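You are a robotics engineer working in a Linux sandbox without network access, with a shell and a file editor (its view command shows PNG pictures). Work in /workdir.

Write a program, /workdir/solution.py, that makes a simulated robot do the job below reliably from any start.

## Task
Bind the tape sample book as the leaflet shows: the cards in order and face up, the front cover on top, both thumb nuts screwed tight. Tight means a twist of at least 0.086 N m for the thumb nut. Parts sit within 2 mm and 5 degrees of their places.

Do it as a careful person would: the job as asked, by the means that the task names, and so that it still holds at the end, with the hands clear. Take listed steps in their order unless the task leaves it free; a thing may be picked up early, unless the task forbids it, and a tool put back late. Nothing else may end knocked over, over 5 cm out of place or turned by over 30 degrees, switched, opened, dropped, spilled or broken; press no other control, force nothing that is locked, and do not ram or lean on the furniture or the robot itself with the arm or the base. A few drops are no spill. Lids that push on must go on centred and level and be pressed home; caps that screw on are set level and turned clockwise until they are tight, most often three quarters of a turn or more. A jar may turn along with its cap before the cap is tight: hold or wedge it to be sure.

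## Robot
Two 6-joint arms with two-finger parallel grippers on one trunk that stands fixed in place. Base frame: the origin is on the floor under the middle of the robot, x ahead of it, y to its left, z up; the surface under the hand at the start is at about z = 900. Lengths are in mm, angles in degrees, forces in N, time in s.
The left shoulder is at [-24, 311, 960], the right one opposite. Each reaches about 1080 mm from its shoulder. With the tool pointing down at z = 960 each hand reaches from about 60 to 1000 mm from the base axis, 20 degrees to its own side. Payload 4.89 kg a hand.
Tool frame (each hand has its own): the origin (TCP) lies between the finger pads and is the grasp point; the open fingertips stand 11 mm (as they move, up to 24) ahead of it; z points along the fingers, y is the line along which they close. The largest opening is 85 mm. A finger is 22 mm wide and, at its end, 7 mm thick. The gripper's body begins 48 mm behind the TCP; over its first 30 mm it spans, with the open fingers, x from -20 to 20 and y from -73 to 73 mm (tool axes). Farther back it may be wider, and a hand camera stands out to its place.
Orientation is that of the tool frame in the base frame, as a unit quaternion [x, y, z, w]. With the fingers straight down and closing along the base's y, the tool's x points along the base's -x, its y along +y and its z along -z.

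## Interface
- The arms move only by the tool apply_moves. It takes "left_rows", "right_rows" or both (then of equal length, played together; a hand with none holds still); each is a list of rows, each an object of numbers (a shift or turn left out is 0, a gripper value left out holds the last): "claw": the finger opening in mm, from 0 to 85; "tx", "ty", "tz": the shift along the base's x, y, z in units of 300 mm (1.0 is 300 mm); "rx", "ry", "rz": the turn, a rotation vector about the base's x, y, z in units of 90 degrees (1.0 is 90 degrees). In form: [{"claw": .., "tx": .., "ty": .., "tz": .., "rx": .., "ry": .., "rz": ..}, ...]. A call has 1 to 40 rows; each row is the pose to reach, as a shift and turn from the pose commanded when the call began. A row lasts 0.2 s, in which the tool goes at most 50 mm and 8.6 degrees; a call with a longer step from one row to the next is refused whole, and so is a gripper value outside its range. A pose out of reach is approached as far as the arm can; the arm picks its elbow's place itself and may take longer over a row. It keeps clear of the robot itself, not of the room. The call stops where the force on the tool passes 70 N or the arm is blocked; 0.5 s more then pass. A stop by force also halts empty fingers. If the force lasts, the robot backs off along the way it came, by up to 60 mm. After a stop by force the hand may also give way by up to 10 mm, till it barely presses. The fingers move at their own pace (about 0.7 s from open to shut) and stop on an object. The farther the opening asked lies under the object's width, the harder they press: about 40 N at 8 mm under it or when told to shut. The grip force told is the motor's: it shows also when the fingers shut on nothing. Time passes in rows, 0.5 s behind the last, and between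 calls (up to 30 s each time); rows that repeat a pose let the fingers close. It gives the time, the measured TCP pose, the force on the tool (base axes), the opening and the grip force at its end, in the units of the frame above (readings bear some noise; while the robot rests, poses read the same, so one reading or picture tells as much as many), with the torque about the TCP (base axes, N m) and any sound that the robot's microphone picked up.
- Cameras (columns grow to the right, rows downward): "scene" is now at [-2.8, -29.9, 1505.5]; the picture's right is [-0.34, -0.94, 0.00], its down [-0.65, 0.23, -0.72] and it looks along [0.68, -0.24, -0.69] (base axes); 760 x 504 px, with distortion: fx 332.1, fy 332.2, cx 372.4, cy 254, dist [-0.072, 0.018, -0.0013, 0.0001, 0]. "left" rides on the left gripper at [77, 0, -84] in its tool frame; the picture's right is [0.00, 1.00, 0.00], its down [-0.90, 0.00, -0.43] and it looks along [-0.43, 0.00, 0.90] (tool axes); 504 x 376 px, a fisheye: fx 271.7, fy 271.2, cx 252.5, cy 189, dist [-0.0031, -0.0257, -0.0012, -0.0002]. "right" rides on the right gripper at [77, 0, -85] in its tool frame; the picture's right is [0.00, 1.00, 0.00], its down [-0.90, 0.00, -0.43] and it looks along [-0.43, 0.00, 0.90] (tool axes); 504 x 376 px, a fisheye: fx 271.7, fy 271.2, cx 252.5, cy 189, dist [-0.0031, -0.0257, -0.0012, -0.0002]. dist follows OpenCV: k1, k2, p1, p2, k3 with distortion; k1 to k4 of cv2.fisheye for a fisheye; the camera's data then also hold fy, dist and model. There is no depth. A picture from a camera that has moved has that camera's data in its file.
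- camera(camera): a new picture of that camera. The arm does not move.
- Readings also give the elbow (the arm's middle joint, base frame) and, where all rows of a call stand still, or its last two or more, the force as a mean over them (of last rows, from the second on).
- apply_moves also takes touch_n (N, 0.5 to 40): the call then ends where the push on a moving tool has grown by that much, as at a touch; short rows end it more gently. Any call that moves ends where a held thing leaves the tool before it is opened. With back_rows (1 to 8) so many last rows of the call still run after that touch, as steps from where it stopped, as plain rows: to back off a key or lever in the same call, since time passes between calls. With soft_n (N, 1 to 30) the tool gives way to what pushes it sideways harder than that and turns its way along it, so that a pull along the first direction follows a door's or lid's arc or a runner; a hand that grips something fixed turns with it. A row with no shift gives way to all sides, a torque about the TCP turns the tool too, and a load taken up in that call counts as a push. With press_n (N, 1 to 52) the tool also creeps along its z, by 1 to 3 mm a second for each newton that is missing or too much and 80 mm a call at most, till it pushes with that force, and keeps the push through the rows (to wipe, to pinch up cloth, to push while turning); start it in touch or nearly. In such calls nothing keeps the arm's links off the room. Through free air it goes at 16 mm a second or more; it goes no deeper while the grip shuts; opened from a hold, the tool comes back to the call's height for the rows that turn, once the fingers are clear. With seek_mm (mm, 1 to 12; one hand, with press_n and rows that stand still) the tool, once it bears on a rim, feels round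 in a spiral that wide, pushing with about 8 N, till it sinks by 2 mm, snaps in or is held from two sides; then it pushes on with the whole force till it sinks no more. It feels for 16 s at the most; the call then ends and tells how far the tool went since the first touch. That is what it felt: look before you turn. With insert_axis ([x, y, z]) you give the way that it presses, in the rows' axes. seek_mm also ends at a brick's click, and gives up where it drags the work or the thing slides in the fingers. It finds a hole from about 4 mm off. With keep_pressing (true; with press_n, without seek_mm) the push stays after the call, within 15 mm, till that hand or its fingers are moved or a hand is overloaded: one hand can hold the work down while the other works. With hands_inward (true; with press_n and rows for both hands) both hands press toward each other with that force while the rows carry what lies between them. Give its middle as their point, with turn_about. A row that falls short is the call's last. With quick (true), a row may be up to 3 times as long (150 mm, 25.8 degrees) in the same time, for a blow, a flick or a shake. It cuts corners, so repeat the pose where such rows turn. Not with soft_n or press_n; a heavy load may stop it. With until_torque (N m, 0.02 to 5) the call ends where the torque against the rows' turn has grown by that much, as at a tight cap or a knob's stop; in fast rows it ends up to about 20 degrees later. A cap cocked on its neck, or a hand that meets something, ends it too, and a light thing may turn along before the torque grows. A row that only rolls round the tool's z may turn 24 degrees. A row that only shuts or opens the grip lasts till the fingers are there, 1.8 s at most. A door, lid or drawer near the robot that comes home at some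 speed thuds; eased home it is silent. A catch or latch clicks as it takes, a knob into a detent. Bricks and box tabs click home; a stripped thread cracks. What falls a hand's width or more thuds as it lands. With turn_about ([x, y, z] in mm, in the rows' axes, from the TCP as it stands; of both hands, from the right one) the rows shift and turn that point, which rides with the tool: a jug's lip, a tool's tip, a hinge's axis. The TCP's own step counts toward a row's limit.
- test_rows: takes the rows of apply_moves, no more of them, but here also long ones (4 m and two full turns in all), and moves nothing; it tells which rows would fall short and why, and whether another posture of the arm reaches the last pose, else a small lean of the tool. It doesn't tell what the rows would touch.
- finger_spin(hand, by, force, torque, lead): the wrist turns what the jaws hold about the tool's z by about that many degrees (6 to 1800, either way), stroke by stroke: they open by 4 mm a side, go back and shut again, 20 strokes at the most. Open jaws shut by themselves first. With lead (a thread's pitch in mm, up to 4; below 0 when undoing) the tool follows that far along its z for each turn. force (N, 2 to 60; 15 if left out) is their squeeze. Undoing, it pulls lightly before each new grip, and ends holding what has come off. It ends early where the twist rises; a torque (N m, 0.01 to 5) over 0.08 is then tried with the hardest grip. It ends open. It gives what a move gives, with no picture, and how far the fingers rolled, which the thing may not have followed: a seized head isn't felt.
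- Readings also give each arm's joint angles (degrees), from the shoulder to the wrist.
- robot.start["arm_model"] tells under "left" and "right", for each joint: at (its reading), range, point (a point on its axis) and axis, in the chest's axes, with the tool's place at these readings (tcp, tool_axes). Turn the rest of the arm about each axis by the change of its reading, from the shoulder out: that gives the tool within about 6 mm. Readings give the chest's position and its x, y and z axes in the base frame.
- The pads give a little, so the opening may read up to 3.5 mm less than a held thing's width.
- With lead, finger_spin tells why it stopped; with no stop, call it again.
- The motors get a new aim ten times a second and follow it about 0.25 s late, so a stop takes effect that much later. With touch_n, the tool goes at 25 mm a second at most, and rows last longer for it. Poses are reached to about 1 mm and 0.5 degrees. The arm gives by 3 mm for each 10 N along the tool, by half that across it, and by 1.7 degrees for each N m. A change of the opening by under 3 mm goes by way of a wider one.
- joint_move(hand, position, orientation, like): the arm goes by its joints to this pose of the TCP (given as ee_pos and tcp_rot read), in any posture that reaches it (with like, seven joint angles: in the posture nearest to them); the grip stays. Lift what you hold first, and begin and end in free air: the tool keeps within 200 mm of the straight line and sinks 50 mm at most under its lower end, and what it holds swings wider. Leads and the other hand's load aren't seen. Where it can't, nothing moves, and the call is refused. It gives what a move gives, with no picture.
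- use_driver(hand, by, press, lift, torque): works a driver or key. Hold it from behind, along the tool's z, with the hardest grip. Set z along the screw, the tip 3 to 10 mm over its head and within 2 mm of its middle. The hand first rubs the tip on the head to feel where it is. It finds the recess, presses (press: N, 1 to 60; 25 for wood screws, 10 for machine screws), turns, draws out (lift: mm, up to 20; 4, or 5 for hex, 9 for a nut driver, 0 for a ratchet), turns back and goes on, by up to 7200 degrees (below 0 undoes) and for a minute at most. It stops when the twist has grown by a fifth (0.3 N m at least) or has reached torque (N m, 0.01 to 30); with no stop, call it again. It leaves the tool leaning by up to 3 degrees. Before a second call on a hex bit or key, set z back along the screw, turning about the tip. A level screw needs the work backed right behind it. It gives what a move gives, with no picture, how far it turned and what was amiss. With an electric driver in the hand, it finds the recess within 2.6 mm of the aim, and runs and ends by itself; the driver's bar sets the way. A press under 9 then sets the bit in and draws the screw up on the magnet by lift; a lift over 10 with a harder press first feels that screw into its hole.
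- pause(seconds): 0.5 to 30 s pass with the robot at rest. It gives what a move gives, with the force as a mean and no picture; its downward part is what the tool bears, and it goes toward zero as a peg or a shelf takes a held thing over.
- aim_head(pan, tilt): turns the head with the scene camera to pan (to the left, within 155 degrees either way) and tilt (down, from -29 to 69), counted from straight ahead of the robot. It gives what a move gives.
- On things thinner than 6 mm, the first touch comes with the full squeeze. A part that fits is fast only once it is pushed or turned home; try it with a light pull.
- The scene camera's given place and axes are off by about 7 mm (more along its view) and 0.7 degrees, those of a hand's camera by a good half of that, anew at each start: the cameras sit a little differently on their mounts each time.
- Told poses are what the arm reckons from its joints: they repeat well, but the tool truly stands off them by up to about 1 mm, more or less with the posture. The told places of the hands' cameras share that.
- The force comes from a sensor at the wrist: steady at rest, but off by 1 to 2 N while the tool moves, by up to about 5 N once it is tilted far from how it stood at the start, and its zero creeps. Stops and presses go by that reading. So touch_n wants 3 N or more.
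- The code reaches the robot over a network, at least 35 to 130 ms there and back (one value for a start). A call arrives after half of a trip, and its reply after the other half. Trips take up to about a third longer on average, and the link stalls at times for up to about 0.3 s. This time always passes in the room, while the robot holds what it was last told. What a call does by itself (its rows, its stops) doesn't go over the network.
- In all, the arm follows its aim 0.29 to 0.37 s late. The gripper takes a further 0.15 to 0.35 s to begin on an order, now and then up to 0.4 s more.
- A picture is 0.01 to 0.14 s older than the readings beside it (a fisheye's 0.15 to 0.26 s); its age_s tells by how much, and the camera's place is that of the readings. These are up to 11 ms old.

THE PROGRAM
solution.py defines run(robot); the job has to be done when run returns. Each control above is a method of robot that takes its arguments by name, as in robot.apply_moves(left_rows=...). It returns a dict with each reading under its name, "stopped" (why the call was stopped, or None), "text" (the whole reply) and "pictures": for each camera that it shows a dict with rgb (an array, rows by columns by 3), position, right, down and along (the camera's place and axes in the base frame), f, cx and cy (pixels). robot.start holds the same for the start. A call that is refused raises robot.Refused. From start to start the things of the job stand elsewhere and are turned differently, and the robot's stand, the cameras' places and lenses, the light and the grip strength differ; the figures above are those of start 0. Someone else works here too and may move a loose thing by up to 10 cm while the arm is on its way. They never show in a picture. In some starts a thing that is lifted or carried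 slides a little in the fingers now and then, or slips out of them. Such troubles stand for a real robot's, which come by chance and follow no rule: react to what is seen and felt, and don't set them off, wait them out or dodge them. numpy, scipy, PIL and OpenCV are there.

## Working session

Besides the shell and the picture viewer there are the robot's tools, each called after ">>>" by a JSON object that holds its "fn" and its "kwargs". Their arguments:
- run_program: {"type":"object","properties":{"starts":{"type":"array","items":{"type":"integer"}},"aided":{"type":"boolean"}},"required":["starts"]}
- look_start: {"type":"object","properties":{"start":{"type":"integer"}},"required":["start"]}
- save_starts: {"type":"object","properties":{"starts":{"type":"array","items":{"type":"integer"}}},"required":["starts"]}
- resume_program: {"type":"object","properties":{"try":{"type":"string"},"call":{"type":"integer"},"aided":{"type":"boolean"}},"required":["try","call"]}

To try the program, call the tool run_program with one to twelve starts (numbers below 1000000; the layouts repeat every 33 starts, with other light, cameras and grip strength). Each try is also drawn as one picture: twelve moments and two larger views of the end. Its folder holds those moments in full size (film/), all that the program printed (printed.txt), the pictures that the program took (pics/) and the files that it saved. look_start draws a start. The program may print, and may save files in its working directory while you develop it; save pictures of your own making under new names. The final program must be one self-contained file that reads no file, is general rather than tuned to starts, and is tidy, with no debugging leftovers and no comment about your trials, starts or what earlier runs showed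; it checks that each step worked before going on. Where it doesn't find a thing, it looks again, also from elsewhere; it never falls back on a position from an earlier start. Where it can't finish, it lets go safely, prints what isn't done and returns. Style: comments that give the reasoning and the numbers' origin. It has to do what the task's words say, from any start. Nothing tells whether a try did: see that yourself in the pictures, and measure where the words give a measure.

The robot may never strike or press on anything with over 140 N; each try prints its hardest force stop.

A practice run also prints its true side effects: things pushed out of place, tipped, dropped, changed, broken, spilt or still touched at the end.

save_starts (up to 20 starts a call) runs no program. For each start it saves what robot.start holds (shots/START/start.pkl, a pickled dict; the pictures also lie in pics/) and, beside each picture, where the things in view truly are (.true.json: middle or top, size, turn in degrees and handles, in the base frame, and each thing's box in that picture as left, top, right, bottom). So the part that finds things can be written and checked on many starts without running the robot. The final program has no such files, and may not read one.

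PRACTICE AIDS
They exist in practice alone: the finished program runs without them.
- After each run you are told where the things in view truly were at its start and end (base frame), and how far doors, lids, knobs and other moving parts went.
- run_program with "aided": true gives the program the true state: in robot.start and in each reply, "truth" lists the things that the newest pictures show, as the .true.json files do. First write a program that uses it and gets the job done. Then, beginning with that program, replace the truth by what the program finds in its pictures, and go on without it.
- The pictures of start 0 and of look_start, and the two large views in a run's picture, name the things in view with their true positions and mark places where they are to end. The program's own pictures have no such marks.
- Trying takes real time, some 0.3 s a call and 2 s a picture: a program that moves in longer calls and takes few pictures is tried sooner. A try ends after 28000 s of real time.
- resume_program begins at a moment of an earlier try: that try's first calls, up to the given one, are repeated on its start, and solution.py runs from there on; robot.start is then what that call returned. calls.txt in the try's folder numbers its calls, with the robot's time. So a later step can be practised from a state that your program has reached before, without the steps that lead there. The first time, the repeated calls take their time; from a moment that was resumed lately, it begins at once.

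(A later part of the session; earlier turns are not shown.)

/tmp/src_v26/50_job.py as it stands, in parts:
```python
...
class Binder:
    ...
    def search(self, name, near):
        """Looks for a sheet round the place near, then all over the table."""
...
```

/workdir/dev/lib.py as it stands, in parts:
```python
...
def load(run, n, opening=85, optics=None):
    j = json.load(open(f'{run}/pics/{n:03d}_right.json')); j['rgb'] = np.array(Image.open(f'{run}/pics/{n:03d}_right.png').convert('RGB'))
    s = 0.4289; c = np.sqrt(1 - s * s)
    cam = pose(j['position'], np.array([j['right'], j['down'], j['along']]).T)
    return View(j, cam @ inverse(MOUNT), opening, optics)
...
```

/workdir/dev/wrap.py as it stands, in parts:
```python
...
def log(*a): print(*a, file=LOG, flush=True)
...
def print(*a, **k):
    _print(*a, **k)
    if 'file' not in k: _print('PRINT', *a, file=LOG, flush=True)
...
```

```bash
cd /workdir; ls runs/026_start7 | head; grep -n "PRINT" runs/026_start*/log.txt | grep -v "bears a twist" | cut -c1-200 | head -70
```

```text
calls.txt
film
film.png
log.txt
optics.pkl
pics
printed.txt
solution.py
state_117.pkl
state_172.pkl
runs/026_start1/log.txt:565:PRINT The book is bound and both nuts are tight.
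runs/026_start12/log.txt:557:PRINT The book is bound and both nuts are tight.
runs/026_start23/log.txt:60:PRINT Trouble: the red sheet isn't in the hand as it should be
runs/026_start23/log.txt:340:PRINT Trouble: the front sheet isn't in the hand as it should be
runs/026_start23/log.txt:377:PRINT Trouble: the front sheet isn't in the hand as it should be
runs/026_start23/log.txt:834:PRINT The book is bound and both nuts are tight.
runs/026_start24/log.txt:405:PRINT Trouble: stopped in row 12 (right hand): the force on the tool passed its limit at 86 N (the readings are from after the stop); the commanded pose is now the measure
runs/026_start24/log.txt:427:PRINT Trouble: stopped in row 11 (right hand): the force on the tool passed its limit at 72 N (the readings are from after the stop); the commanded pose is now the measure
runs/026_start24/log.txt:448:PRINT Trouble: stopped in row 11 (right hand): the force on the tool passed its limit at 72 N (the readings are from after the stop); the commanded pose is now the measure
runs/026_start24/log.txt:469:PRINT Trouble: stopped in row 11 (right hand): the force on the tool passed its limit at 72 N (the readings are from after the stop); the commanded pose is now the measure
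runs/026_start24/log.txt:490:PRINT Trouble: stopped in row 11 (right hand): the force on the tool passed its limit at 72 N (the readings are from after the stop); the commanded pose is now the measure
runs/026_start24/log.txt:522:PRINT Trouble: stopped in row 4 (right hand): the arm was blocked (forearm on something outside); the commanded pose is now the measured one
runs/026_start24/log.txt:707:PRINT The book is bound and both nuts are tight.
runs/026_start25/log.txt:434:PRINT Trouble: the right arm fell short
runs/026_start25/log.txt:485:PRINT Trouble: the nut has slid in the fingers
runs/026_start25/log.txt:600:PRINT Trouble: the right arm fell short
runs/026_start25/log.txt:632:PRINT Trouble: the right arm fell short
runs/026_start25/log.txt:656:PRINT Trouble: the right arm fell short
runs/026_start25/log.txt:690:PRINT Trouble: the right arm fell short
runs/026_start25/log.txt:720:PRINT Trouble: the right arm fell short
runs/026_start25/log.txt:753:PRINT Trouble: the right arm fell short
runs/026_start25/log.txt:785:PRINT Trouble: the right arm fell short
runs/026_start25/log.txt:819:PRINT Trouble: the right arm fell short
runs/026_start25/log.txt:850:PRINT Trouble: the right arm fell short
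runs/026_start25/log.txt:884:PRINT Trouble: the right arm fell short
runs/026_start25/log.txt:887:PRINT The hands could not be cleared: the right arm fell short
runs/026_start25/log.txt:888:PRINT Not done: screw on nut 2, tighten nut 1, tighten nut 2
runs/026_start29/log.txt:781:PRINT The book is bound and both nuts are tight.
runs/026_start3/log.txt:54:PRINT Trouble: stopped in row 3 (right hand): the held thing left the tool; the commanded pose is now the measured one
runs/026_start3/log.txt:691:PRINT The book is bound and both nuts are tight.
runs/026_start30/log.txt:585:PRINT The book is bound and both nuts are tight.
runs/026_start32/log.txt:395:PRINT Trouble: the right arm fell short
runs/026_start32/log.txt:439:PRINT Trouble: the fingers didn't get hold of the nut
runs/026_start32/log.txt:497:PRINT Trouble: the nut has slid in the fingers
runs/026_start32/log.txt:1165:PRINT The book is bound and both nuts are tight.
runs/026_start5/log.txt:1104:PRINT The book is bound and both nuts are tight.
runs/026_start7/log.txt:473:PRINT Trouble: stopped in row 8 (right hand): the held thing left the tool; the commanded pose is now the measured one
runs/026_start7/log.txt:587:PRINT Trouble: the fingers didn't get hold of the nut
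runs/026_start7/log.txt:767:PRINT The book is bound and both nuts are tight.
runs/026_start8/log.txt:378:PRINT Trouble: the right arm fell short
runs/026_start8/log.txt:382:PRINT Trouble: row 1 steps farther than a row can; nothing moved
runs/026_start8/log.txt:491:PRINT Trouble: the right arm fell short
runs/026_start8/log.txt:495:PRINT Trouble: row 1 steps farther than a row can; nothing moved
runs/026_start8/log.txt:521:PRINT Trouble: the right arm fell short
runs/026_start8/log.txt:525:PRINT Trouble: row 1 steps farther than a row can; nothing moved
runs/026_start8/log.txt:551:PRINT Trouble: the right arm fell short
runs/026_start8/log.txt:591:PRINT Trouble: the fingers didn't get hold of the nut
runs/026_start8/log.txt:617:PRINT Trouble: the right arm fell short
runs/026_start8/log.txt:621:PRINT Trouble: row 1 steps farther than a row can; nothing moved
runs/026_start8/log.txt:648:PRINT Trouble: the right arm fell short
runs/026_start8/log.txt:652:PRINT Trouble: row 1 steps farther than a row can; nothing moved
runs/026_start8/log.txt:658:PRINT Not done: screw on nut 2, tighten nut 1, tighten nut 2
```

```bash
cd /workdir; cat /tmp/tw.py | head -30; python3 - <<'X'
import pickle,re
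for s in (5,32,23,3,1,29):
    R=pickle.load(open(f'/workdir/runs/026_start{s}/views.pkl','rb'))
    L=open(f'/workdir/runs/026_start{s}/log.txt').read().split('\n')
    ev=[]
    last=0
    for l in L:
        m=re.match(r'(\d+) ',l)
        if m: last=int(m.group(1))
        if 'bears a twist' in l: ev.append((last+0.5,'tw '+l.split()[2]+':'+l.split()[-3]))
    for d in R:
        if 'nut_on' in d['who']:
            fr=[t for t in d['truth'] if t['name'].startswith('front')]
            ev.append((d['n'],' '.join('%s@%s'%(t['yaw'],t['centre'][2]) for t in d['truth'] if t['name']=='thumb nut' and t['centre'][2]>930)+' b%s'%(fr[0]['yaw'] if fr else '')))
    print(s,' | '.join(e[1] for e in sorted(ev)))
X
```

```text
import re,sys,glob,pickle,os
import numpy as np
for s in (1,3,7,12,24,29,30,23,5,32):
    run=f'runs/026_start{s}'; L=open(run+'/log.txt').read().split('\n'); V={v['n']:v for v in pickle.load(open(run+'/views.pkl','rb'))}
    i=next(k for k,l in enumerate(L) if l.startswith('STEP tighten 0')); out=[]
    for l in L[i:]:
        if 'camera' in l and 'nut_on' in l:
            T=V[int(l.split()[0])]['truth']; b=[t for t in T if t['name']=='front cover']; n=sorted([t for t in T if t['name']=='thumb nut'],key=lambda t:-t['centre'][0])
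            if b: out.append('\n  book%d rel%s'%(b[0]['yaw'],[int((t['yaw']-b[0]['yaw']+180)%360-180) for t in n]))
        if 'finge spin' in l: out.append('spin%s%s'%(re.search(r"rolled', ([-\d.]+)",l).group(1) if 'rolled' in l else '', '!' if 'STOP' in l else ''))
        if ' press<' in l: out.append('P'+re.search(r'F \[(.*?)\]',l).group(1).split(',')[2])
        if 'measure_twist' in l: out.append(re.search(r'Mz (\S+)',l).group(1))
        if 'STEP' in l: out.append('\n '+l)
    print(s,*out[:130])
5  b173.0 |  b173.0 | 5.0@938.0 b172.0 | -173.0@936.0 b172.0 | -173.0@936.0 b172.0 | -173.0@936.0 b172.0 | -175.0@936.0 -12.0@938.0 b170.0 | -176.0@936.0 167.0@936.0 b169.0 | -176.0@936.0 167.0@936.0 b169.0 | tw 1:0.11 | -170.0@935.0 166.0@935.0 b168.0 | tw 1:0.12 | -171.0@935.0 166.0@935.0 b168.0 | tw 1:0.09 | -173.0@935.0 165.0@935.0 b167.0 | tw 1:0.09 | -174.0@935.0 165.0@935.0 b167.0 | tw 1:0.06 | -175.0@935.0 164.0@935.0 b166.0 | tw 1:0.06 | -176.0@935.0 164.0@935.0 b166.0 | tw 1:0.11 | -179.0@935.0 163.0@935.0 b165.0 | tw 1:0.12 | 180.0@935.0 162.0@935.0 b164.0 | tw 1:0.12 | 179.0@935.0 161.0@935.0 b163.0 | tw 1:0.10 | 178.0@935.0 160.0@935.0 b162.0 | tw 1:0.13 | 177.0@935.0 160.0@935.0 b162.0 | tw 1:0.13 | 175.0@935.0 158.0@935.0 b160.0 | tw 1:0.17 | -156.0@935.0 -173.0@935.0 b-170.0 | tw 2:0.13 | -157.0@935.0 -163.0@935.0 b-171.0 | tw 2:0.17
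32  b-30.0 |  b-30.0 |  b-30.0 |  b-30.0 |  b-30.0 |  b-30.0 | -166.0@939.0 b-30.0 | 14.0@938.0 b-31.0 | -165.0@936.0 b-32.0 | -165.0@936.0 b-32.0 | -165.0@936.0 b-32.0 | -166.0@936.0 84.0@938.0 b-33.0 | -167.0@936.0 -97.0@936.0 b-34.0 | -92.0@936.0 -22.0@936.0 b41.0 | tw 1:0.11 | -84.0@935.0 -22.0@935.0 b41.0 | tw 1:0.08 | -86.0@935.0 -23.0@935.0 b40.0 | tw 1:0.09 | -87.0@935.0 -23.0@935.0 b40.0 | tw 1:0.12 | -88.0@935.0 -23.0@935.0 b39.0 | tw 1:0.11 | -88.0@935.0 -23.0@935.0 b39.0 | tw 1:0.11 | -89.0@935.0 -24.0@935.0 b39.0 | tw 1:0.12 | -90.0@935.0 -24.0@935.0 b39.0 | tw 1:0.13 | -90.0@935.0 -24.0@935.0 b38.0 | tw 1:0.13 | -92.0@935.0 -25.0@935.0 b38.0 | tw 1:0.15 | -137.0@935.0 -70.0@935.0 b-7.0 | tw 2:0.14
23  b-122.0 |  b-122.0 | 43.0@938.0 b-123.0 | -137.0@936.0 b-124.0 | -137.0@936.0 b-124.0 | -137.0@936.0 b-124.0 | -137.0@936.0 -23.0@938.0 b-125.0 | -137.0@936.0 157.0@936.0 b-125.0 | -167.0@936.0 128.0@936.0 b-154.0 | tw 1:0.13 | -164.0@935.0 127.0@935.0 b-155.0 | tw 1:0.14 | -165.0@935.0 127.0@935.0 b-155.0 | tw 2:0.08 | -165.0@935.0 140.0@935.0 b-155.0 | tw 2:0.15
3  b-71.0 |  b-71.0 | -15.0@938.0 b-78.0 | 164.0@936.0 b-83.0 | 164.0@936.0 b-83.0 | 164.0@936.0 b-83.0 | 162.0@936.0 163.0@938.0 b-85.0 | 161.0@936.0 -17.0@936.0 b-86.0 | 86.0@936.0 -92.0@936.0 b-161.0 | tw 1:0.13 | 93.0@935.0 -93.0@935.0 b-161.0 | tw 1:0.17 | 90.0@935.0 -93.0@935.0 b-161.0 | tw 2:0.19
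1  b175.0 |  b175.0 | -17.0@938.0 b172.0 | 163.0@936.0 b172.0 | 163.0@936.0 b172.0 | 163.0@936.0 b172.0 | -15.0@938.0 162.0@936.0 b171.0 | 163.0@935.0 161.0@936.0 b170.0 | 163.0@935.0 161.0@936.0 b170.0 | tw 1:0.18 | 177.0@935.0 -173.0@935.0 b-176.0 | tw 2:0.18
29  b13.0 |  b13.0 |  b13.0 | -138.0@937.0 b12.0 | -138.0@937.0 b12.0 | -138.0@937.0 b12.0 | 42.0@936.0 b8.0 | 42.0@936.0 b8.0 | 42.0@936.0 b8.0 | 42.0@936.0 b8.0 | 42.0@936.0 b8.0 | 42.0@936.0 b8.0 | -3.0@938.0 38.0@936.0 b4.0 | 178.0@936.0 37.0@936.0 b3.0 | 178.0@936.0 37.0@936.0 b3.0 | 178.0@936.0 37.0@936.0 b3.0 | -136.0@936.0 84.0@936.0 b50.0 | -136.0@936.0 84.0@936.0 b50.0 | -136.0@936.0 84.0@936.0 b50.0 | tw 1:0.16 | 164.0@935.0 37.0@935.0 b-11.0 | tw 2:0.18
```

```bash
cd /workdir; grep -n -B3 -A6 "rub<drag" runs/026_start29/log.txt | cut -c1-220 | head -60; sed -n 470,640p runs/026_start7/log.txt | cut -c1-200 | grep -v "R apply.*travel" | head -120
```

```text
145-94 t154 R apply travel<drag<make_room<choose_grip [320.1, -433.5, 956.9] F [0.4, -0.3, 0.2] Mz -0.03 w 0.0 j -15.0 -16.0  
146-95 t157 R apply lower<drag<make_room<choose_grip [320.2, -433.4, 940.6] F [0.3, -0.6, 0.9] Mz -0.01 w 0.0 j -15.0 -16.0 STOP stopped in row 14 (right hand): the force on the tool changed by as much as was asked; the 
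147-96 t159 R apply lower<drag<make_room<choose_grip [320.2, -433.3, 940.6] F [1.1, -0.6, 1.1] Mz -0.05 w 0.0 j -15.0 -16.0 STOP stopped in row 4 (right hand): the force on the tool changed by as much as was asked; the c
148:97 t163 R apply rub<drag<make_room<choose_grip [332.5, -377.7, 939.9] F [-2.3, -5.1, 10.6] Mz -0.06 w 0.0 j -1.6 -1.6  
149:98 t166 R apply rub<drag<make_room<choose_grip [338.0, -347.3, 939.5] F [-1.8, -5.6, 11.9] Mz -0.01 w 0.0 j 4.4 4.7  
150:99 t167 R pause rest<rub<drag<make_room [338.0, -347.1, 939.5] F [-1.4, -5.0, 11.8] Mz -0.02 w 0.0 j 4.4 4.7  
151-100 t169 R apply move<rise<drag<make_room [338.1, -346.1, 977.1] F [0.4, -0.4, -0.6] Mz -0.05 w 0.0 j 4.3 4.6  
152-101 t170 R apply move<travel<look_from<close_look [338.4, -346.0, 980.0] F [0.4, -0.1, -0.5] Mz -0.04 w 0.0 j 4.3 4.6  
153-102 t172 R apply travel<look_from<close_look<sight [337.5, -355.9, 963.0] F [0.1, 0.0, 0.1] Mz 0.02 w 84.8 j -15.1 -3.6  
154-103 camera look<look_from<close_look<sight 41
155-      TRUE yellow swatch card [310.0, -511.0, 915.0] 169.0 0
156-      TRUE blue swatch card [361.0, -252.0, 915.0] 169.0 0
--
174-117 t194 R apply travel<drag<make_room<choose_grip [309.2, -501.8, 953.7] F [0.4, -0.5, -0.2] Mz -0.04 w 0.0 j -18.8 -22.7  
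175-118 t197 R apply lower<drag<make_room<choose_grip [309.5, -502.0, 939.2] F [1.3, -0.4, 0.8] Mz -0.08 w 0.0 j -18.8 -22.7 STOP stopped in row 13 (right hand): the force on the tool changed by as much as was asked; the
176-119 t198 R apply lower<drag<make_room<choose_grip [309.5, -502.0, 939.2] F [1.1, -0.8, 0.7] Mz -0.1 w 0.0 j -18.8 -22.7 STOP stopped in row 3 (right hand): the force on the tool changed by as much as was asked; the c
177:120 t203 R apply rub<drag<make_room<choose_grip [342.4, -458.3, 937.7] F [-3.6, -6.9, 17.1] Mz -0.08 w 0.0 j -6.4 -7.9  
178:121 t204 R apply rub<drag<make_room<choose_grip [348.1, -444.7, 937.6] F [-4.8, -7.6, 19.4] Mz -0.05 w 0.0 j -3.9 -4.7  
179:122 t206 R pause rest<rub<drag<make_room [348.3, -444.2, 937.6] F [-4.2, -5.9, 19.3] Mz -0.05 w 0.0 j -3.9 -4.7  
180-123 t207 R apply move<rise<drag<make_room [348.0, -443.1, 971.9] F [0.4, -0.6, -0.9] Mz -0.07 w 0.0 j -4.2 -5.1  
181-124 t209 R apply move<travel<look_from<close_look [348.1, -443.1, 979.5] F [0.4, -0.5, -1.0] Mz -0.06 w 0.0 j -4.2 -5.1  
182-125 t213 R apply travel<look_from<close_look<sight [371.2, -458.0, 964.0] F [0.5, -0.4, -0.3] Mz 0.02 w 85.2 j -28.0 -16.1  
183-126 camera look<look_from<close_look<sight 49
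184-      TRUE yellow swatch card [345.0, -458.0, 915.0] 169.0 0
185-      TRUE blue swatch card [368.0, -243.0, 915.0] 169.0 0
279 t498 R apply set_claw<close_on<seat_nut<start_nut [633.3, -313.1, 926.6] F [0.4, 0.2, 1.0] Mz 0.01 w 17.6 j -2.7 -92.7  
PRINT Trouble: stopped in row 8 (right hand): the held thing left the tool; the commanded pose is now the measured one
282 t503 R pause rest<let_go<_p [548.7, -463.2, 974.9] F [0.3, 0.4, 0.5] Mz -0.02 w 9.4 j -21.0 -111.0  
283 t504 R apply set_claw<let_go<_p [548.6, -463.1, 974.9] F [0.2, 0.3, 0.7] Mz -0.02 w 23.0 j -21.0 -111.0  
284 t506 R pause rest<let_go<_p [548.7, -463.2, 974.9] F [0.1, 0.3, 0.8] Mz -0.01 w 23.0 j -21.0 -111.0  
285 t507 R apply move<rise<let_go<_p [548.3, -463.0, 979.2] F [0.5, 0.2, 0.6] Mz -0.01 w 23.0 j -21.0 -111.0  
288 camera look<look_from<close_look<sight 86
      TRUE thumb nut [594.0, -389.0, 906.0] 130.0 180
      Fit close_look front [ 600.97 -460.15  928.81] yaw 164.48 tilt 0.52 share 0.78 [22, 16, 34, 36]
      Fit settled front [ 600.95 -460.16  928.92] yaw 164.48 tilt 0.37 share 0.78 [22, 16, 34, 36]
290 camera look<look_from<look_at_nut<nut_on 87
      NutFit nut_on [ 553.46 -459.94  930.5 ] share 0.08 False
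292 camera look<look_from<look_at_nut<nut_on 88
      NutFit nut_on [ 551.28 -458.44  930.5 ] share 0.17 False
294 camera look<look_from<<genexpr><survey 89
296 camera look<look_from<<genexpr><survey 90
298 camera look<look_from<<genexpr><survey 91
300 camera look<look_from<<genexpr><survey 92
302 camera look<look_from<look_at_nut<sight_nut 93
304 camera look<look_from<look_at_nut<sight_nut 94
      NutFit <genexpr> [ 594.31 -388.12  900.  ] share 1.00 True
308 t540 R apply lower<close_on<shift_nut<seat_nut [604.5, -388.2, 927.1] F [0.5, -0.1, 1.2] Mz 0.0 w 32.0 j -9.7 170.5  
309 t542 R apply set_claw<close_on<shift_nut<seat_nut [604.4, -388.1, 927.0] F [0.2, -0.4, 1.1] Mz 0.0 w 17.6 j -9.6 170.6  
310 t543 R pause rest<let_go<shift_nut<seat_nut [604.4, -388.1, 927.0] F [0.3, -0.4, 1.0] Mz -0.01 w 17.6 j -9.6 170.6  
315 t558 R apply lower<put_down<let_go<shift_nut [594.7, -376.0, 926.5] F [0.1, -0.4, 2.3] Mz 0.07 w 17.6 j 11.7 -69.5 STOP stopped in row 10 (right hand): the force on the tool changed by as much as 
316 t560 R apply lower<put_down<let_go<shift_nut [594.6, -375.9, 926.4] F [0.0, -0.2, 2.0] Mz 0.13 w 17.6 j 11.7 -69.4 STOP stopped in row 3 (right hand): the force on the tool changed by as much as w
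317 t561 R apply set_claw<let_go<shift_nut<seat_nut [594.6, -375.9, 926.5] F [-0.3, -0.5, 1.2] Mz 0.11 w 31.2 j 11.6 -69.7  
318 t562 R pause rest<let_go<shift_nut<seat_nut [594.6, -375.9, 926.5] F [-0.2, -0.5, 1.2] Mz 0.1 w 31.2 j 11.6 -69.7  
319 t564 R apply move<rise<let_go<shift_nut [594.5, -375.8, 976.6] F [-0.1, -0.4, 1.4] Mz 0.07 w 31.2 j 11.6 -69.0  
322 camera look<look_from<close_look<sight 95
      TRUE thumb nut [594.0, -390.0, 909.0] 1.0 90
      Fit close_look front [ 600.92 -460.21  928.79] yaw 164.51 tilt 0.26 share 0.78 [22, 16, 35, 35]
      Fit settled front [ 600.9  -460.22  928.82] yaw 164.51 tilt 0.12 share 0.79 [22, 16, 36, 35]
324 camera look<look_from<look_at_nut<nut_on 96
      NutFit nut_on [ 554.04 -461.09  930.5 ] share 0.13 False
326 camera look<look_from<look_at_nut<nut_on 97
      NutFit nut_on [ 551.73 -458.63  930.5 ] share 0.15 False
328 camera look<look_from<<genexpr><survey 98
330 camera look<look_from<<genexpr><survey 99
332 camera look<look_from<<genexpr><survey 100
334 camera look<look_from<<genexpr><survey 101
336 camera look<look_from<look_at_nut<sight_nut 102
338 camera look<look_from<look_at_nut<sight_nut 103
      NutFit <genexpr> [ 593.26 -391.88  900.  ] share 0.62 True
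342 t596 R apply lower<close_on<shift_nut<seat_nut [593.7, -400.0, 927.5] F [0.7, 0.0, 0.8] Mz 0.02 w 32.0 j -19.0 -109.4  
343 t598 R apply set_claw<close_on<shift_nut<seat_nut [593.7, -400.1, 927.6] F [0.8, 0.2, 0.7] Mz 0.02 w 17.2 j -19.0 -109.4  
344 t599 R pause rest<let_go<shift_nut<seat_nut [593.7, -400.1, 927.6] F [0.8, -0.2, 0.7] Mz 0.02 w 17.2 j -19.0 -109.4  
348 t609 R apply lower<put_down<let_go<shift_nut [595.1, -364.5, 923.4] F [0.4, -0.5, 1.5] Mz 0.04 w 17.2 j 12.8 -67.7 STOP stopped in row 10 (right hand): the force on the tool changed by as much as 
349 t610 R apply lower<put_down<let_go<shift_nut [594.9, -364.6, 923.4] F [0.2, -0.6, 1.6] Mz 0.07 w 17.2 j 12.8 -67.7 STOP stopped in row 3 (right hand): the force on the tool changed by as much as w
350 t612 R apply set_claw<let_go<shift_nut<seat_nut [594.9, -364.6, 923.4] F [0.2, -0.5, 1.2] Mz 0.06 w 31.6 j 12.8 -67.7  
351 t613 R pause rest<let_go<shift_nut<seat_nut [594.9, -364.6, 923.4] F [0.1, -0.6, 1.1] Mz 0.07 w 31.6 j 12.8 -67.7  
352 t615 R apply move<rise<let_go<shift_nut [594.5, -364.7, 976.6] F [0.3, -0.1, 0.8] Mz 0.05 w 31.6 j 12.8 -67.7  
355 camera look<look_from<close_look<sight 104
      TRUE thumb nut [595.0, -377.0, 906.0] -33.0 0
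      Fit close_look front [ 600.92 -460.23  928.52] yaw 164.48 tilt 0.94 share 0.77 [22, 16, 33, 35]
      Fit settled front [ 600.9  -460.26  928.51] yaw 164.49 tilt 0.55 share 0.77 [22, 16, 33, 35]
357 camera look<look_from<look_at_nut<nut_on 105
      NutFit nut_on [ 554.15 -461.3   930.5 ] share 0.13 False
359 camera look<look_from<look_at_nut<nut_on 106
      NutFit nut_on [ 552.68 -459.54  930.5 ] share 0.15 False
361 camera look<look_from<<genexpr><survey 107
363 camera look<look_from<<genexpr><survey 108
365 camera look<look_from<<genexpr><survey 109
367 camera look<look_from<<genexpr><survey 110
369 camera look<look_from<look_at_nut<sight_nut 111
371 camera look<look_from<look_at_nut<sight_nut 112
      TRUE thumb nut [665.0, -379.0, 906.0] -27.0 0
      NutFit <genexpr> [ 595.3  -376.55  900.  ] share 1.00 True
374 t646 R apply lower<close_on<seat_nut<start_nut [595.5, -376.8, 927.0] F [0.6, 0.2, 0.5] Mz 0.03 w 32.4 j -9.9 -99.8  
375 t648 R apply set_claw<close_on<seat_nut<start_nut [595.5, -376.8, 927.0] F [0.5, -0.2, 0.4] Mz 0.01 w 9.0 j -9.9 -99.8  
PRINT Trouble: the fingers didn't get hold of the nut
376 t649 R pause rest<let_go<_p [595.5, -376.8, 927.0] F [0.5, -0.1, 0.6] Mz 0.01 w 9.0 j -9.9 -99.8  
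377 t650 R apply set_claw<let_go<_p [595.5, -376.8, 927.1] F [0.5, 0.0, 0.6] Mz 0.01 w 22.6 j -9.9 -99.8  
378 t652 R pause rest<let_go<_p [595.5, -376.8, 927.1] F [0.3, -0.2, 0.7] Mz 0.0 w 22.6 j -9.9 -99.8  
379 t653 R apply move<rise<let_go<_p [594.9, -376.8, 978.7] F [0.5, 0.0, 0.4] Mz 0.0 w 22.6 j -9.9 -99.8  
382 camera look<look_from<close_look<sight 113
      Fit close_look front [ 600.82 -460.24  928.61] yaw 164.48 tilt 0.94 share 0.79 [22, 17, 35, 35]
      Fit settled front [ 600.81 -460.27  928.62] yaw 164.49 tilt 0.59 share 0.79 [22, 17, 35, 35]
384 camera look<look_from<look_at_nut<nut_on 114
      NutFit nut_on [ 553.97 -460.83  930.5 ] share 0.13 False
386 camera look<look_from<look_at_nut<nut_on 115
      NutFit nut_on [ 551.89 -459.28  930.5 ] share 0.18 False
388 camera look<look_from<<genexpr><survey 116
390 camera look<look_from<<genexpr><survey 117
392 camera look<look_from<<genexpr><survey 118
394 camera look<look_from<<genexpr><survey 119
396 camera look<look_from<look_at_nut<sight_nut 120
398 camera look<look_from<look_at_nut<sight_nut 121
      NutFit <genexpr> [ 665.45 -379.43  900.  ] share 1.00 True
401 t684 R apply lower<close_on<seat_nut<start_nut [665.5, -379.1, 926.7] F [0.8, 0.3, 0.7] Mz 0.02 w 31.6 j -8.8 -99.1  
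402 t685 R apply set_claw<close_on<seat_nut<start_nut [665.5, -379.3, 926.5] F [0.6, 0.0, 0.7] Mz 0.02 w 17.6 j -9.0 -99.3  
405 camera look<check_held_nut<seat_nut<start_nut 122
      TRUE thumb nut [548.0, -464.0, 954.0] -27.0 0
      NutFit check_held_nut [ 547.46 -463.25  948.18] share 0.96 True
406 t690 R apply move<seat_nut<start_nut<_p [548.2, -463.3, 967.7] F [0.4, 0.1, 0.5] Mz 0.01 w 17.6 j -20.9 -110.6  
407 t693 R apply lower<seat_nut<start_nut<_p [547.8, -463.3, 960.0] F [0.3, -0.1, 1.2] Mz -0.01 w 17.6 j -20.9 -110.6 STOP stopped in row 10 (right hand): the force on the tool changed by as much as w
408 t694 R apply lower<seat_nut<start_nut<_p [547.8, -463.3, 960.0] F [0.9, 0.2, 1.3] Mz 0.01 w 17.6 j -20.9 -110.7 STOP stopped in row 4 (right hand): the force on the tool changed by as much as was 
409 camera look<check_held_nut<seat_nut<start_nut 123
      TRUE front cover [600.0, -460.0, 927.0] 164.0 0
      TRUE thumb nut [548.0, -464.0, 939.0] -27.0 0
      NutFit check_held_nut [ 547.24 -463.68  933.08] share 0.91 True
410 t747 R finge spin<start_nut<_p [547.4, -463.3, 958.3] F [0.5, 0.2, 0.4] Mz 0.0 w 26.5 j -21.0 69.3  [('fingers rolled', 900.0), ('strokes', 6)]
413 camera look<look_from<close_look<sight 124
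      TRUE thumb nut [548.0, -462.0, 938.0] 153.0 0
      Fit close_look front [ 600.6  -460.17  928.8 ] yaw 162.80 tilt 1.06 share 0.73 [22, 16, 28, 35]
      Fit settled front [ 600.59 -460.22  928.78] yaw 162.79 tilt 0.55 share 0.73 [22, 16, 28, 35]
415 camera look<look_from<look_at_nut<nut_on 125
```

```bash
cd /workdir; sed -n 385,505p runs/026_start32/log.txt | cut -c1-190 | grep -v -E "R apply.*travel<look|Fit (settled|close_look)|camera look<look_from<<genexpr" | head -90; echo; sed -n 468,490p runs/026_start25/log.txt | cut -c1-190
```

```text
234 camera look<look_from<look_at_nut<sight_nut 67
      TRUE sample book leaflet [557.0, -557.0, 1043.0] 166.0 3
236 camera look<look_from<look_at_nut<sight_nut 68
      TRUE sample book leaflet [501.0, -604.0, 1033.0] 180.0 0
      TRUE card rest [348.0, -270.0, 907.0] -175.0 0
      NutFit <genexpr> [ 697.22 -495.    900.  ] share 0.15 False
      NutFit <genexpr> [ 693.33 -497.87  900.  ] share 0.20 False
PRINT Trouble: the right arm fell short
238 t440 R pause rest<let_go<_p [845.3, -507.9, 949.8] F [-0.4, -0.5, -0.1] Mz 0.03 w 84.8 j -17.4 -15.1  
239 t441 R apply set_claw<let_go<_p [845.3, -507.9, 949.7] F [-0.4, -0.6, 0.2] Mz 0.04 w 84.8 j -17.4 -15.1  
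240 t442 R pause rest<let_go<_p [845.3, -507.9, 949.7] F [-0.3, -0.7, 0.3] Mz 0.03 w 84.8 j -17.4 -15.1  
241 t443 R apply move<rise<let_go<_p [845.5, -508.0, 969.7] F [-0.6, -1.0, 0.3] Mz 0.02 w 84.8 j -17.4 -15.1  
244 camera look<look_from<close_look<sight 69
      TRUE sample book leaflet [547.0, -545.0, 1041.0] 162.0 2
247 camera look<look_from<look_at_nut<nut_on 70
      NutFit nut_on [ 529.98 -341.24  930.5 ] share 0.08 False
249 camera look<look_from<look_at_nut<nut_on 71
      NutFit nut_on [ 527.75 -336.76  930.5 ] share 0.12 False
259 camera look<look_from<look_at_nut<sight_nut 76
      TRUE sample book leaflet [540.0, -553.0, 1041.0] 164.0 2
261 camera look<look_from<look_at_nut<sight_nut 77
      TRUE sample book leaflet [523.0, -564.0, 1033.0] 169.0 0
      NutFit <genexpr> [ 525.17 -439.22  900.  ] share 0.12 False
      NutFit <genexpr> [ 523. -442.  900.] share 0.00 False
263 camera look<look_from<look_at_nut<sight_nut 78
265 camera look<look_from<look_at_nut<sight_nut 79
      NutFit <genexpr> [ 505. -436.  900.] share 0.00 False
      NutFit <genexpr> [ 505. -436.  900.] share 0.00 False
266 t480 R apply move<travel<close_on<shift_nut [494.9, -436.1, 978.4] F [-0.4, -0.8, -0.2] Mz 0.03 w 84.8 j -20.1 -20.2  
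267 t482 R apply travel<close_on<shift_nut<seat_nut [493.2, -426.2, 941.1] F [-0.6, -0.6, 0.1] Mz 0.03 w 32.4 j -18.9 -8.8  
268 t485 R apply lower<close_on<shift_nut<seat_nut [493.3, -426.0, 925.1] F [-0.3, -0.8, 0.0] Mz 0.05 w 32.4 j -18.8 -8.8  
269 t486 R apply set_claw<close_on<shift_nut<seat_nut [493.2, -426.0, 925.0] F [-0.2, -0.9, 0.0] Mz 0.04 w 8.8 j -18.8 -8.8  
PRINT Trouble: the fingers didn't get hold of the nut
270 t487 R pause rest<let_go<_p [493.2, -426.0, 925.0] F [-0.3, -1.0, 0.0] Mz 0.03 w 8.8 j -18.8 -8.8  
271 t489 R apply set_claw<let_go<_p [493.2, -426.0, 925.1] F [-0.3, -0.8, 0.0] Mz 0.03 w 22.8 j -18.8 -8.8  
272 t490 R pause rest<let_go<_p [493.2, -426.0, 925.1] F [-0.4, -1.0, 0.3] Mz 0.03 w 22.8 j -18.8 -8.8  
273 t492 R apply move<rise<let_go<_p [493.6, -426.1, 979.1] F [0.2, -0.9, 0.0] Mz 0.04 w 22.8 j -18.8 -8.8  
276 camera look<look_from<close_look<sight 80
279 camera look<look_from<look_at_nut<nut_on 81
      NutFit nut_on [ 530.2  -340.44  930.5 ] share 0.12 False
281 camera look<look_from<look_at_nut<nut_on 82
      NutFit nut_on [ 529.1  -341.16  930.5 ] share 0.13 False
291 camera look<look_from<look_at_nut<sight_nut 87
      TRUE sample book leaflet [518.0, -571.0, 1033.0] 171.0 0
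293 camera look<look_from<look_at_nut<sight_nut 88
      TRUE sample book leaflet [546.0, -605.0, 1033.0] 180.0 1
295 camera look<look_from<look_at_nut<sight_nut 89
      NutFit <genexpr> [ 490.61 -498.67  900.  ] share 0.17 False
      NutFit <genexpr> [ 493.18 -495.54  900.  ] share 0.17 False
299 camera look<look_from<look_at_nut<sight_nut 90
301 camera look<look_from<look_at_nut<sight_nut 91
      NutFit <genexpr> [ 584.09 -215.49  900.  ] share 1.00 True
302 t540 R apply move<travel<close_on<seat_nut [571.8, -217.5, 978.5] F [-0.3, -0.9, -0.7] Mz 0.02 w 84.8 j 7.6 7.8  
303 t545 R apply travel<close_on<seat_nut<start_nut [584.3, -214.9, 943.2] F [-0.3, -0.7, -0.1] Mz 0.03 w 32.0 j 7.6 -82.3  
304 t546 R apply travel<close_on<seat_nut<start_nut [584.2, -214.9, 943.3] F [-0.5, -0.8, -0.3] Mz 0.03 w 32.0 j 7.6 -82.3  
305 t548 R apply lower<close_on<seat_nut<start_nut [584.4, -215.9, 926.6] F [-0.6, -0.9, -0.1] Mz 0.04 w 32.0 j 7.5 -82.4  
306 t550 R apply set_claw<close_on<seat_nut<start_nut [584.3, -215.9, 926.7] F [-0.4, -1.0, -0.2] Mz 0.04 w 17.2 j 7.5 -82.9  
307 t552 R apply move<travel<seat_nut<start_nut [584.2, -215.7, 974.8] F [-0.5, -0.7, -1.0] Mz 0.02 w 17.2 j 7.5 -82.9  
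308 t554 R apply travel<seat_nut<start_nut<_p [523.5, -341.1, 974.6] F [-0.3, -0.5, -0.6] Mz 0.02 w 17.2 j -7.0 -96.9  
309 camera look<check_held_nut<seat_nut<start_nut 92
      TRUE thumb nut [524.0, -340.0, 954.0] -167.0 0
      NutFit check_held_nut [ 523.53 -340.7   947.68] share 0.81 True
310 t555 R apply move<seat_nut<start_nut<_p [523.3, -340.9, 966.8] F [-0.2, -0.4, -0.4] Mz 0.03 w 17.2 j -7.0 -96.9  
311 t558 R apply lower<seat_nut<start_nut<_p [524.4, -340.6, 960.2] F [-0.2, -0.7, 0.7] Mz 0.04 w 17.2 j -6.9 -96.9 STOP stopped in row 11 (right hand): the force on the tool changed by as m
312 t559 R apply lower<seat_nut<start_nut<_p [524.4, -340.6, 960.2] F [-0.3, -1.0, 0.5] Mz 0.04 w 17.2 j -6.9 -96.9 STOP stopped in row 5 (right hand): the force on the tool changed by as mu
313 camera look<check_held_nut<seat_nut<start_nut 93
      TRUE thumb nut [525.0, -340.0, 939.0] -167.0 0
      NutFit check_held_nut [ 524.37 -337.98  933.28] share 0.95 True
PRINT Trouble: the nut has slid in the fingers
314 t561 R pause rest<let_go<_p [524.3, -340.5, 960.2] F [-0.4, -0.7, -0.3] Mz 0.02 w 17.2 j -6.8 -97.3  
315 t562 R apply move<travel<put_down<let_go [523.7, -341.5, 968.6] F [-0.7, -0.6, -2.2] Mz 0.01 w 17.2 j -7.0 -97.4  
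316 t563 R apply travel<put_down<let_go<_p [558.9, -380.9, 971.3] F [-0.6, -0.6, -2.1] Mz 0.03 w 17.2 j -10.9 -100.8  
317 t566 R apply lower<put_down<let_go<_p [558.7, -380.3, 960.3] F [-0.4, -0.5, -0.8] Mz 0.04 w 17.2 j -10.8 -100.8 STOP stopped in row 8 (right hand): the force on the tool changed by as mu
318 t567 R apply lower<put_down<let_go<_p [558.4, -380.8, 960.2] F [-0.2, -0.2, -0.2] Mz 0.05 w 17.2 j -10.9 -100.8 STOP stopped in row 3 (right hand): the force on the tool changed by as mu
319 t568 R apply set_claw<let_go<_p [558.4, -380.8, 960.3] F [-0.3, -0.7, -0.3] Mz 0.03 w 31.6 j -10.9 -100.8  
320 t570 R pause rest<let_go<_p [558.4, -380.8, 960.2] F [-0.5, -0.5, -0.2] Mz 0.03 w 31.6 j -10.9 -100.8  
321 t571 R apply move<rise<let_go<_p [558.7, -380.9, 978.7] F [-0.4, -0.4, -0.9] Mz 0.02 w 31.6 j -10.9 -100.8  

      NutFit <genexpr> [ 482.59 -276.26  900.  ] share 1.00 True
322 t466 R apply move<travel<close_on<seat_nut [474.1, -277.4, 978.2] F [-0.5, 0.0, -0.2] Mz -0.04 w 85.2 j 1.2 1.1  
323 t471 R apply travel<close_on<seat_nut<start_nut [482.1, -275.9, 943.0] F [-0.1, 0.5, 0.3] Mz -0.04 w 32.4 j 1.3 -88.6  
324 t473 R apply lower<close_on<seat_nut<start_nut [483.2, -276.2, 927.4] F [-0.5, 0.6, 0.6] Mz -0.02 w 32.4 j 1.2 -88.6  
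325 t475 R apply set_claw<close_on<seat_nut<start_nut [483.2, -276.2, 927.6] F [-0.8, 0.2, 3.0] Mz -0.02 w 17.2 j 1.5 -88.4  
326 t477 R apply move<travel<seat_nut<start_nut [482.7, -276.1, 974.9] F [-0.5, -0.1, -0.4] Mz -0.01 w 17.2 j 1.5 -88.4  
327 t479 R apply travel<seat_nut<start_nut<_p [578.1, -212.0, 974.5] F [-0.7, -0.2, 0.5] Mz -0.04 w 17.2 j 7.9 -81.9  
328 camera look<check_held_nut<seat_nut<start_nut 150
      TRUE thumb nut [579.0, -212.0, 953.0] -169.0 1
      NutFit check_held_nut [ 577.66 -213.77  947.58] share 0.86 True
329 t481 R apply move<seat_nut<start_nut<_p [578.9, -212.4, 966.8] F [-0.2, 0.0, 0.8] Mz -0.02 w 17.2 j 7.9 -82.0  
330 t483 R apply lower<seat_nut<start_nut<_p [578.8, -212.2, 961.1] F [0.0, 0.1, 0.8] Mz -0.01 w 17.2 j 7.9 -82.0 STOP stopped in row 10 (right hand): the force on the tool changed by as muc
331 t485 R apply lower<seat_nut<start_nut<_p [578.7, -212.1, 961.1] F [0.2, 0.2, 1.0] Mz -0.02 w 17.2 j 8.0 -82.3 STOP stopped in row 4 (right hand): the force on the tool changed by as much
332 camera look<check_held_nut<seat_nut<start_nut 151
      TRUE thumb nut [580.0, -212.0, 939.0] -168.0 0
333 camera look<check_held_nut<seat_nut<start_nut 152
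      NutFit check_held_nut [ 578.23 -214.28  934.18] share 1.00 True
PRINT Trouble: the nut has slid in the fingers
334 t486 R pause rest<let_go<_p [578.6, -212.1, 961.1] F [0.1, -0.1, 0.7] Mz -0.01 w 17.2 j 8.0 -82.3  
335 t487 R apply move<travel<put_down<let_go [578.3, -212.8, 968.9] F [-0.2, 0.1, -2.5] Mz -0.04 w 17.2 j 7.9 -82.4  
336 t489 R apply travel<put_down<let_go<_p [627.2, -233.5, 970.7] F [-0.7, 0.5, -1.9] Mz -0.05 w 17.2 j 5.3 -84.6  
337 t491 R apply lower<put_down<let_go<_p [627.5, -233.3, 961.8] F [-0.9, 0.1, -1.8] Mz -0.03 w 17.2 j 5.3 -84.6 STOP stopped in row 8 (right hand): the force on the tool changed by as much 
338 t492 R apply lower<put_down<let_go<_p [627.4, -233.2, 961.6] F [-0.3, 0.4, -1.8] Mz -0.02 w 17.2 j 5.3 -84.6 STOP stopped in row 3 (right hand): the force on the tool changed by as much 
```

```bash
cd /workdir; python3 - <<'X'
import re,glob
import numpy as np
for run in sorted(glob.glob('runs/026_*')):
    L=open(run+'/log.txt').read().split('\n'); out=[]
    last=None
    for i,l in enumerate(L):
        m=re.match(r'\d+ t\d+ R \w+ (\S+) \[([^]]*)\] F \[([^]]*)\].* j (\S+) (\S+)',l)
        if m:
            last=(np.array(eval(m.group(2))),np.array(eval(m.group(3))),float(m.group(4)),float(m.group(5)))
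            if 'seat_nut' in m.group(1).split('<')[:2] and m.group(1).startswith(('move','lower')): out.append('%s z%.1f F%.1f'%(m.group(1)[:2],last[0][2],last[1][2]))
        if 'NutFit check_held_nut' in l:
            p=np.array(re.search(r'\[(.*?)\]',l).group(1).split(),float); psi=np.radians(last[2]-last[3])
            d=(p-last[0])[:2]; out.append('<%.1f %s>'%(-d@[np.cos(psi),np.sin(psi)],l.split()[-2]))
    print(run[9:],*out)
X
```

```text
start1 <-0.9 1.00> mo z966.5 F0.5 lo z960.6 F1.0 lo z960.6 F1.2 <-0.5 0.88> <-0.7 0.91> mo z966.9 F0.3 lo z960.5 F0.8 lo z960.5 F0.9 <-0.3 0.91>
start12 <-0.9 1.00> mo z967.5 F0.4 lo z959.9 F1.2 lo z959.8 F2.1 <-0.6 0.87> <0.9 1.00> mo z966.4 F1.1 lo z960.6 F1.2 lo z960.6 F1.7 <0.9 0.95>
start23 <-0.1 0.88> mo z967.4 F0.5 lo z960.7 F1.9 lo z960.7 F1.4 <-0.2 0.96> <-0.8 0.96> mo z967.5 F0.3 lo z959.6 F1.2 lo z959.6 F0.9 <-0.6 0.92>
start24 <-0.1 1.00> mo z967.1 F0.2 lo z960.6 F1.0 lo z960.6 F0.5 <0.3 0.88> <-0.0 1.00> mo z967.1 F0.6 lo z960.3 F1.0 lo z960.3 F1.4 <0.4 0.88>
start25 <1.8 0.86> mo z966.8 F0.8 lo z961.1 F0.8 lo z961.1 F1.0 <2.2 1.00>
start29 <0.7 0.88> mo z966.7 F0.3 lo z960.6 F0.3 lo z960.5 F0.7 <0.8 0.92> <0.6 0.83> mo z967.3 F0.3 lo z960.1 F0.9 lo z960.1 F1.0 <0.8 0.92>
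start3 <-0.3 1.00> mo z967.6 F-0.4 lo z960.9 F0.4 lo z960.9 F0.9 <0.3 0.95> <-1.2 0.96> mo z966.9 F-0.2 lo z959.3 F-0.2 lo z959.3 F0.3 <-0.8 0.96>
start30 <-0.2 0.83> mo z967.4 F0.4 lo z960.3 F0.3 lo z960.3 F0.7 <-0.9 0.38> <-0.1 0.86> mo z966.9 F0.0 lo z960.6 F0.3 lo z960.6 F0.7 <-0.4 0.39>
start32 <-0.4 0.81> mo z966.8 F-0.4 lo z960.2 F0.7 lo z960.2 F0.5 <-2.6 0.95> <0.6 0.91> mo z967.1 F-0.2 lo z960.3 F0.5 lo z960.3 F0.6 <-1.6 1.00>
start5 <0.5 1.00> mo z966.9 F-0.3 lo z960.6 F-0.2 lo z960.6 F0.2 <0.8 0.95> <0.0 0.95> mo z966.9 F-0.5 lo z960.4 F-0.4 lo z960.4 F0.2 <0.5 0.86>
start7 <-0.2 0.82> mo z967.3 F0.6 lo z960.4 F1.3 lo z960.4 F1.6 <0.1 0.95> <-0.1 0.96> mo z967.7 F0.5 lo z960.0 F1.2 lo z960.0 F1.3 <0.4 0.91>
start8 <0.2 0.91> mo z967.8 F-0.9 lo z960.2 F0.6 lo z960.2 F0.5 <-0.3 0.41>
```

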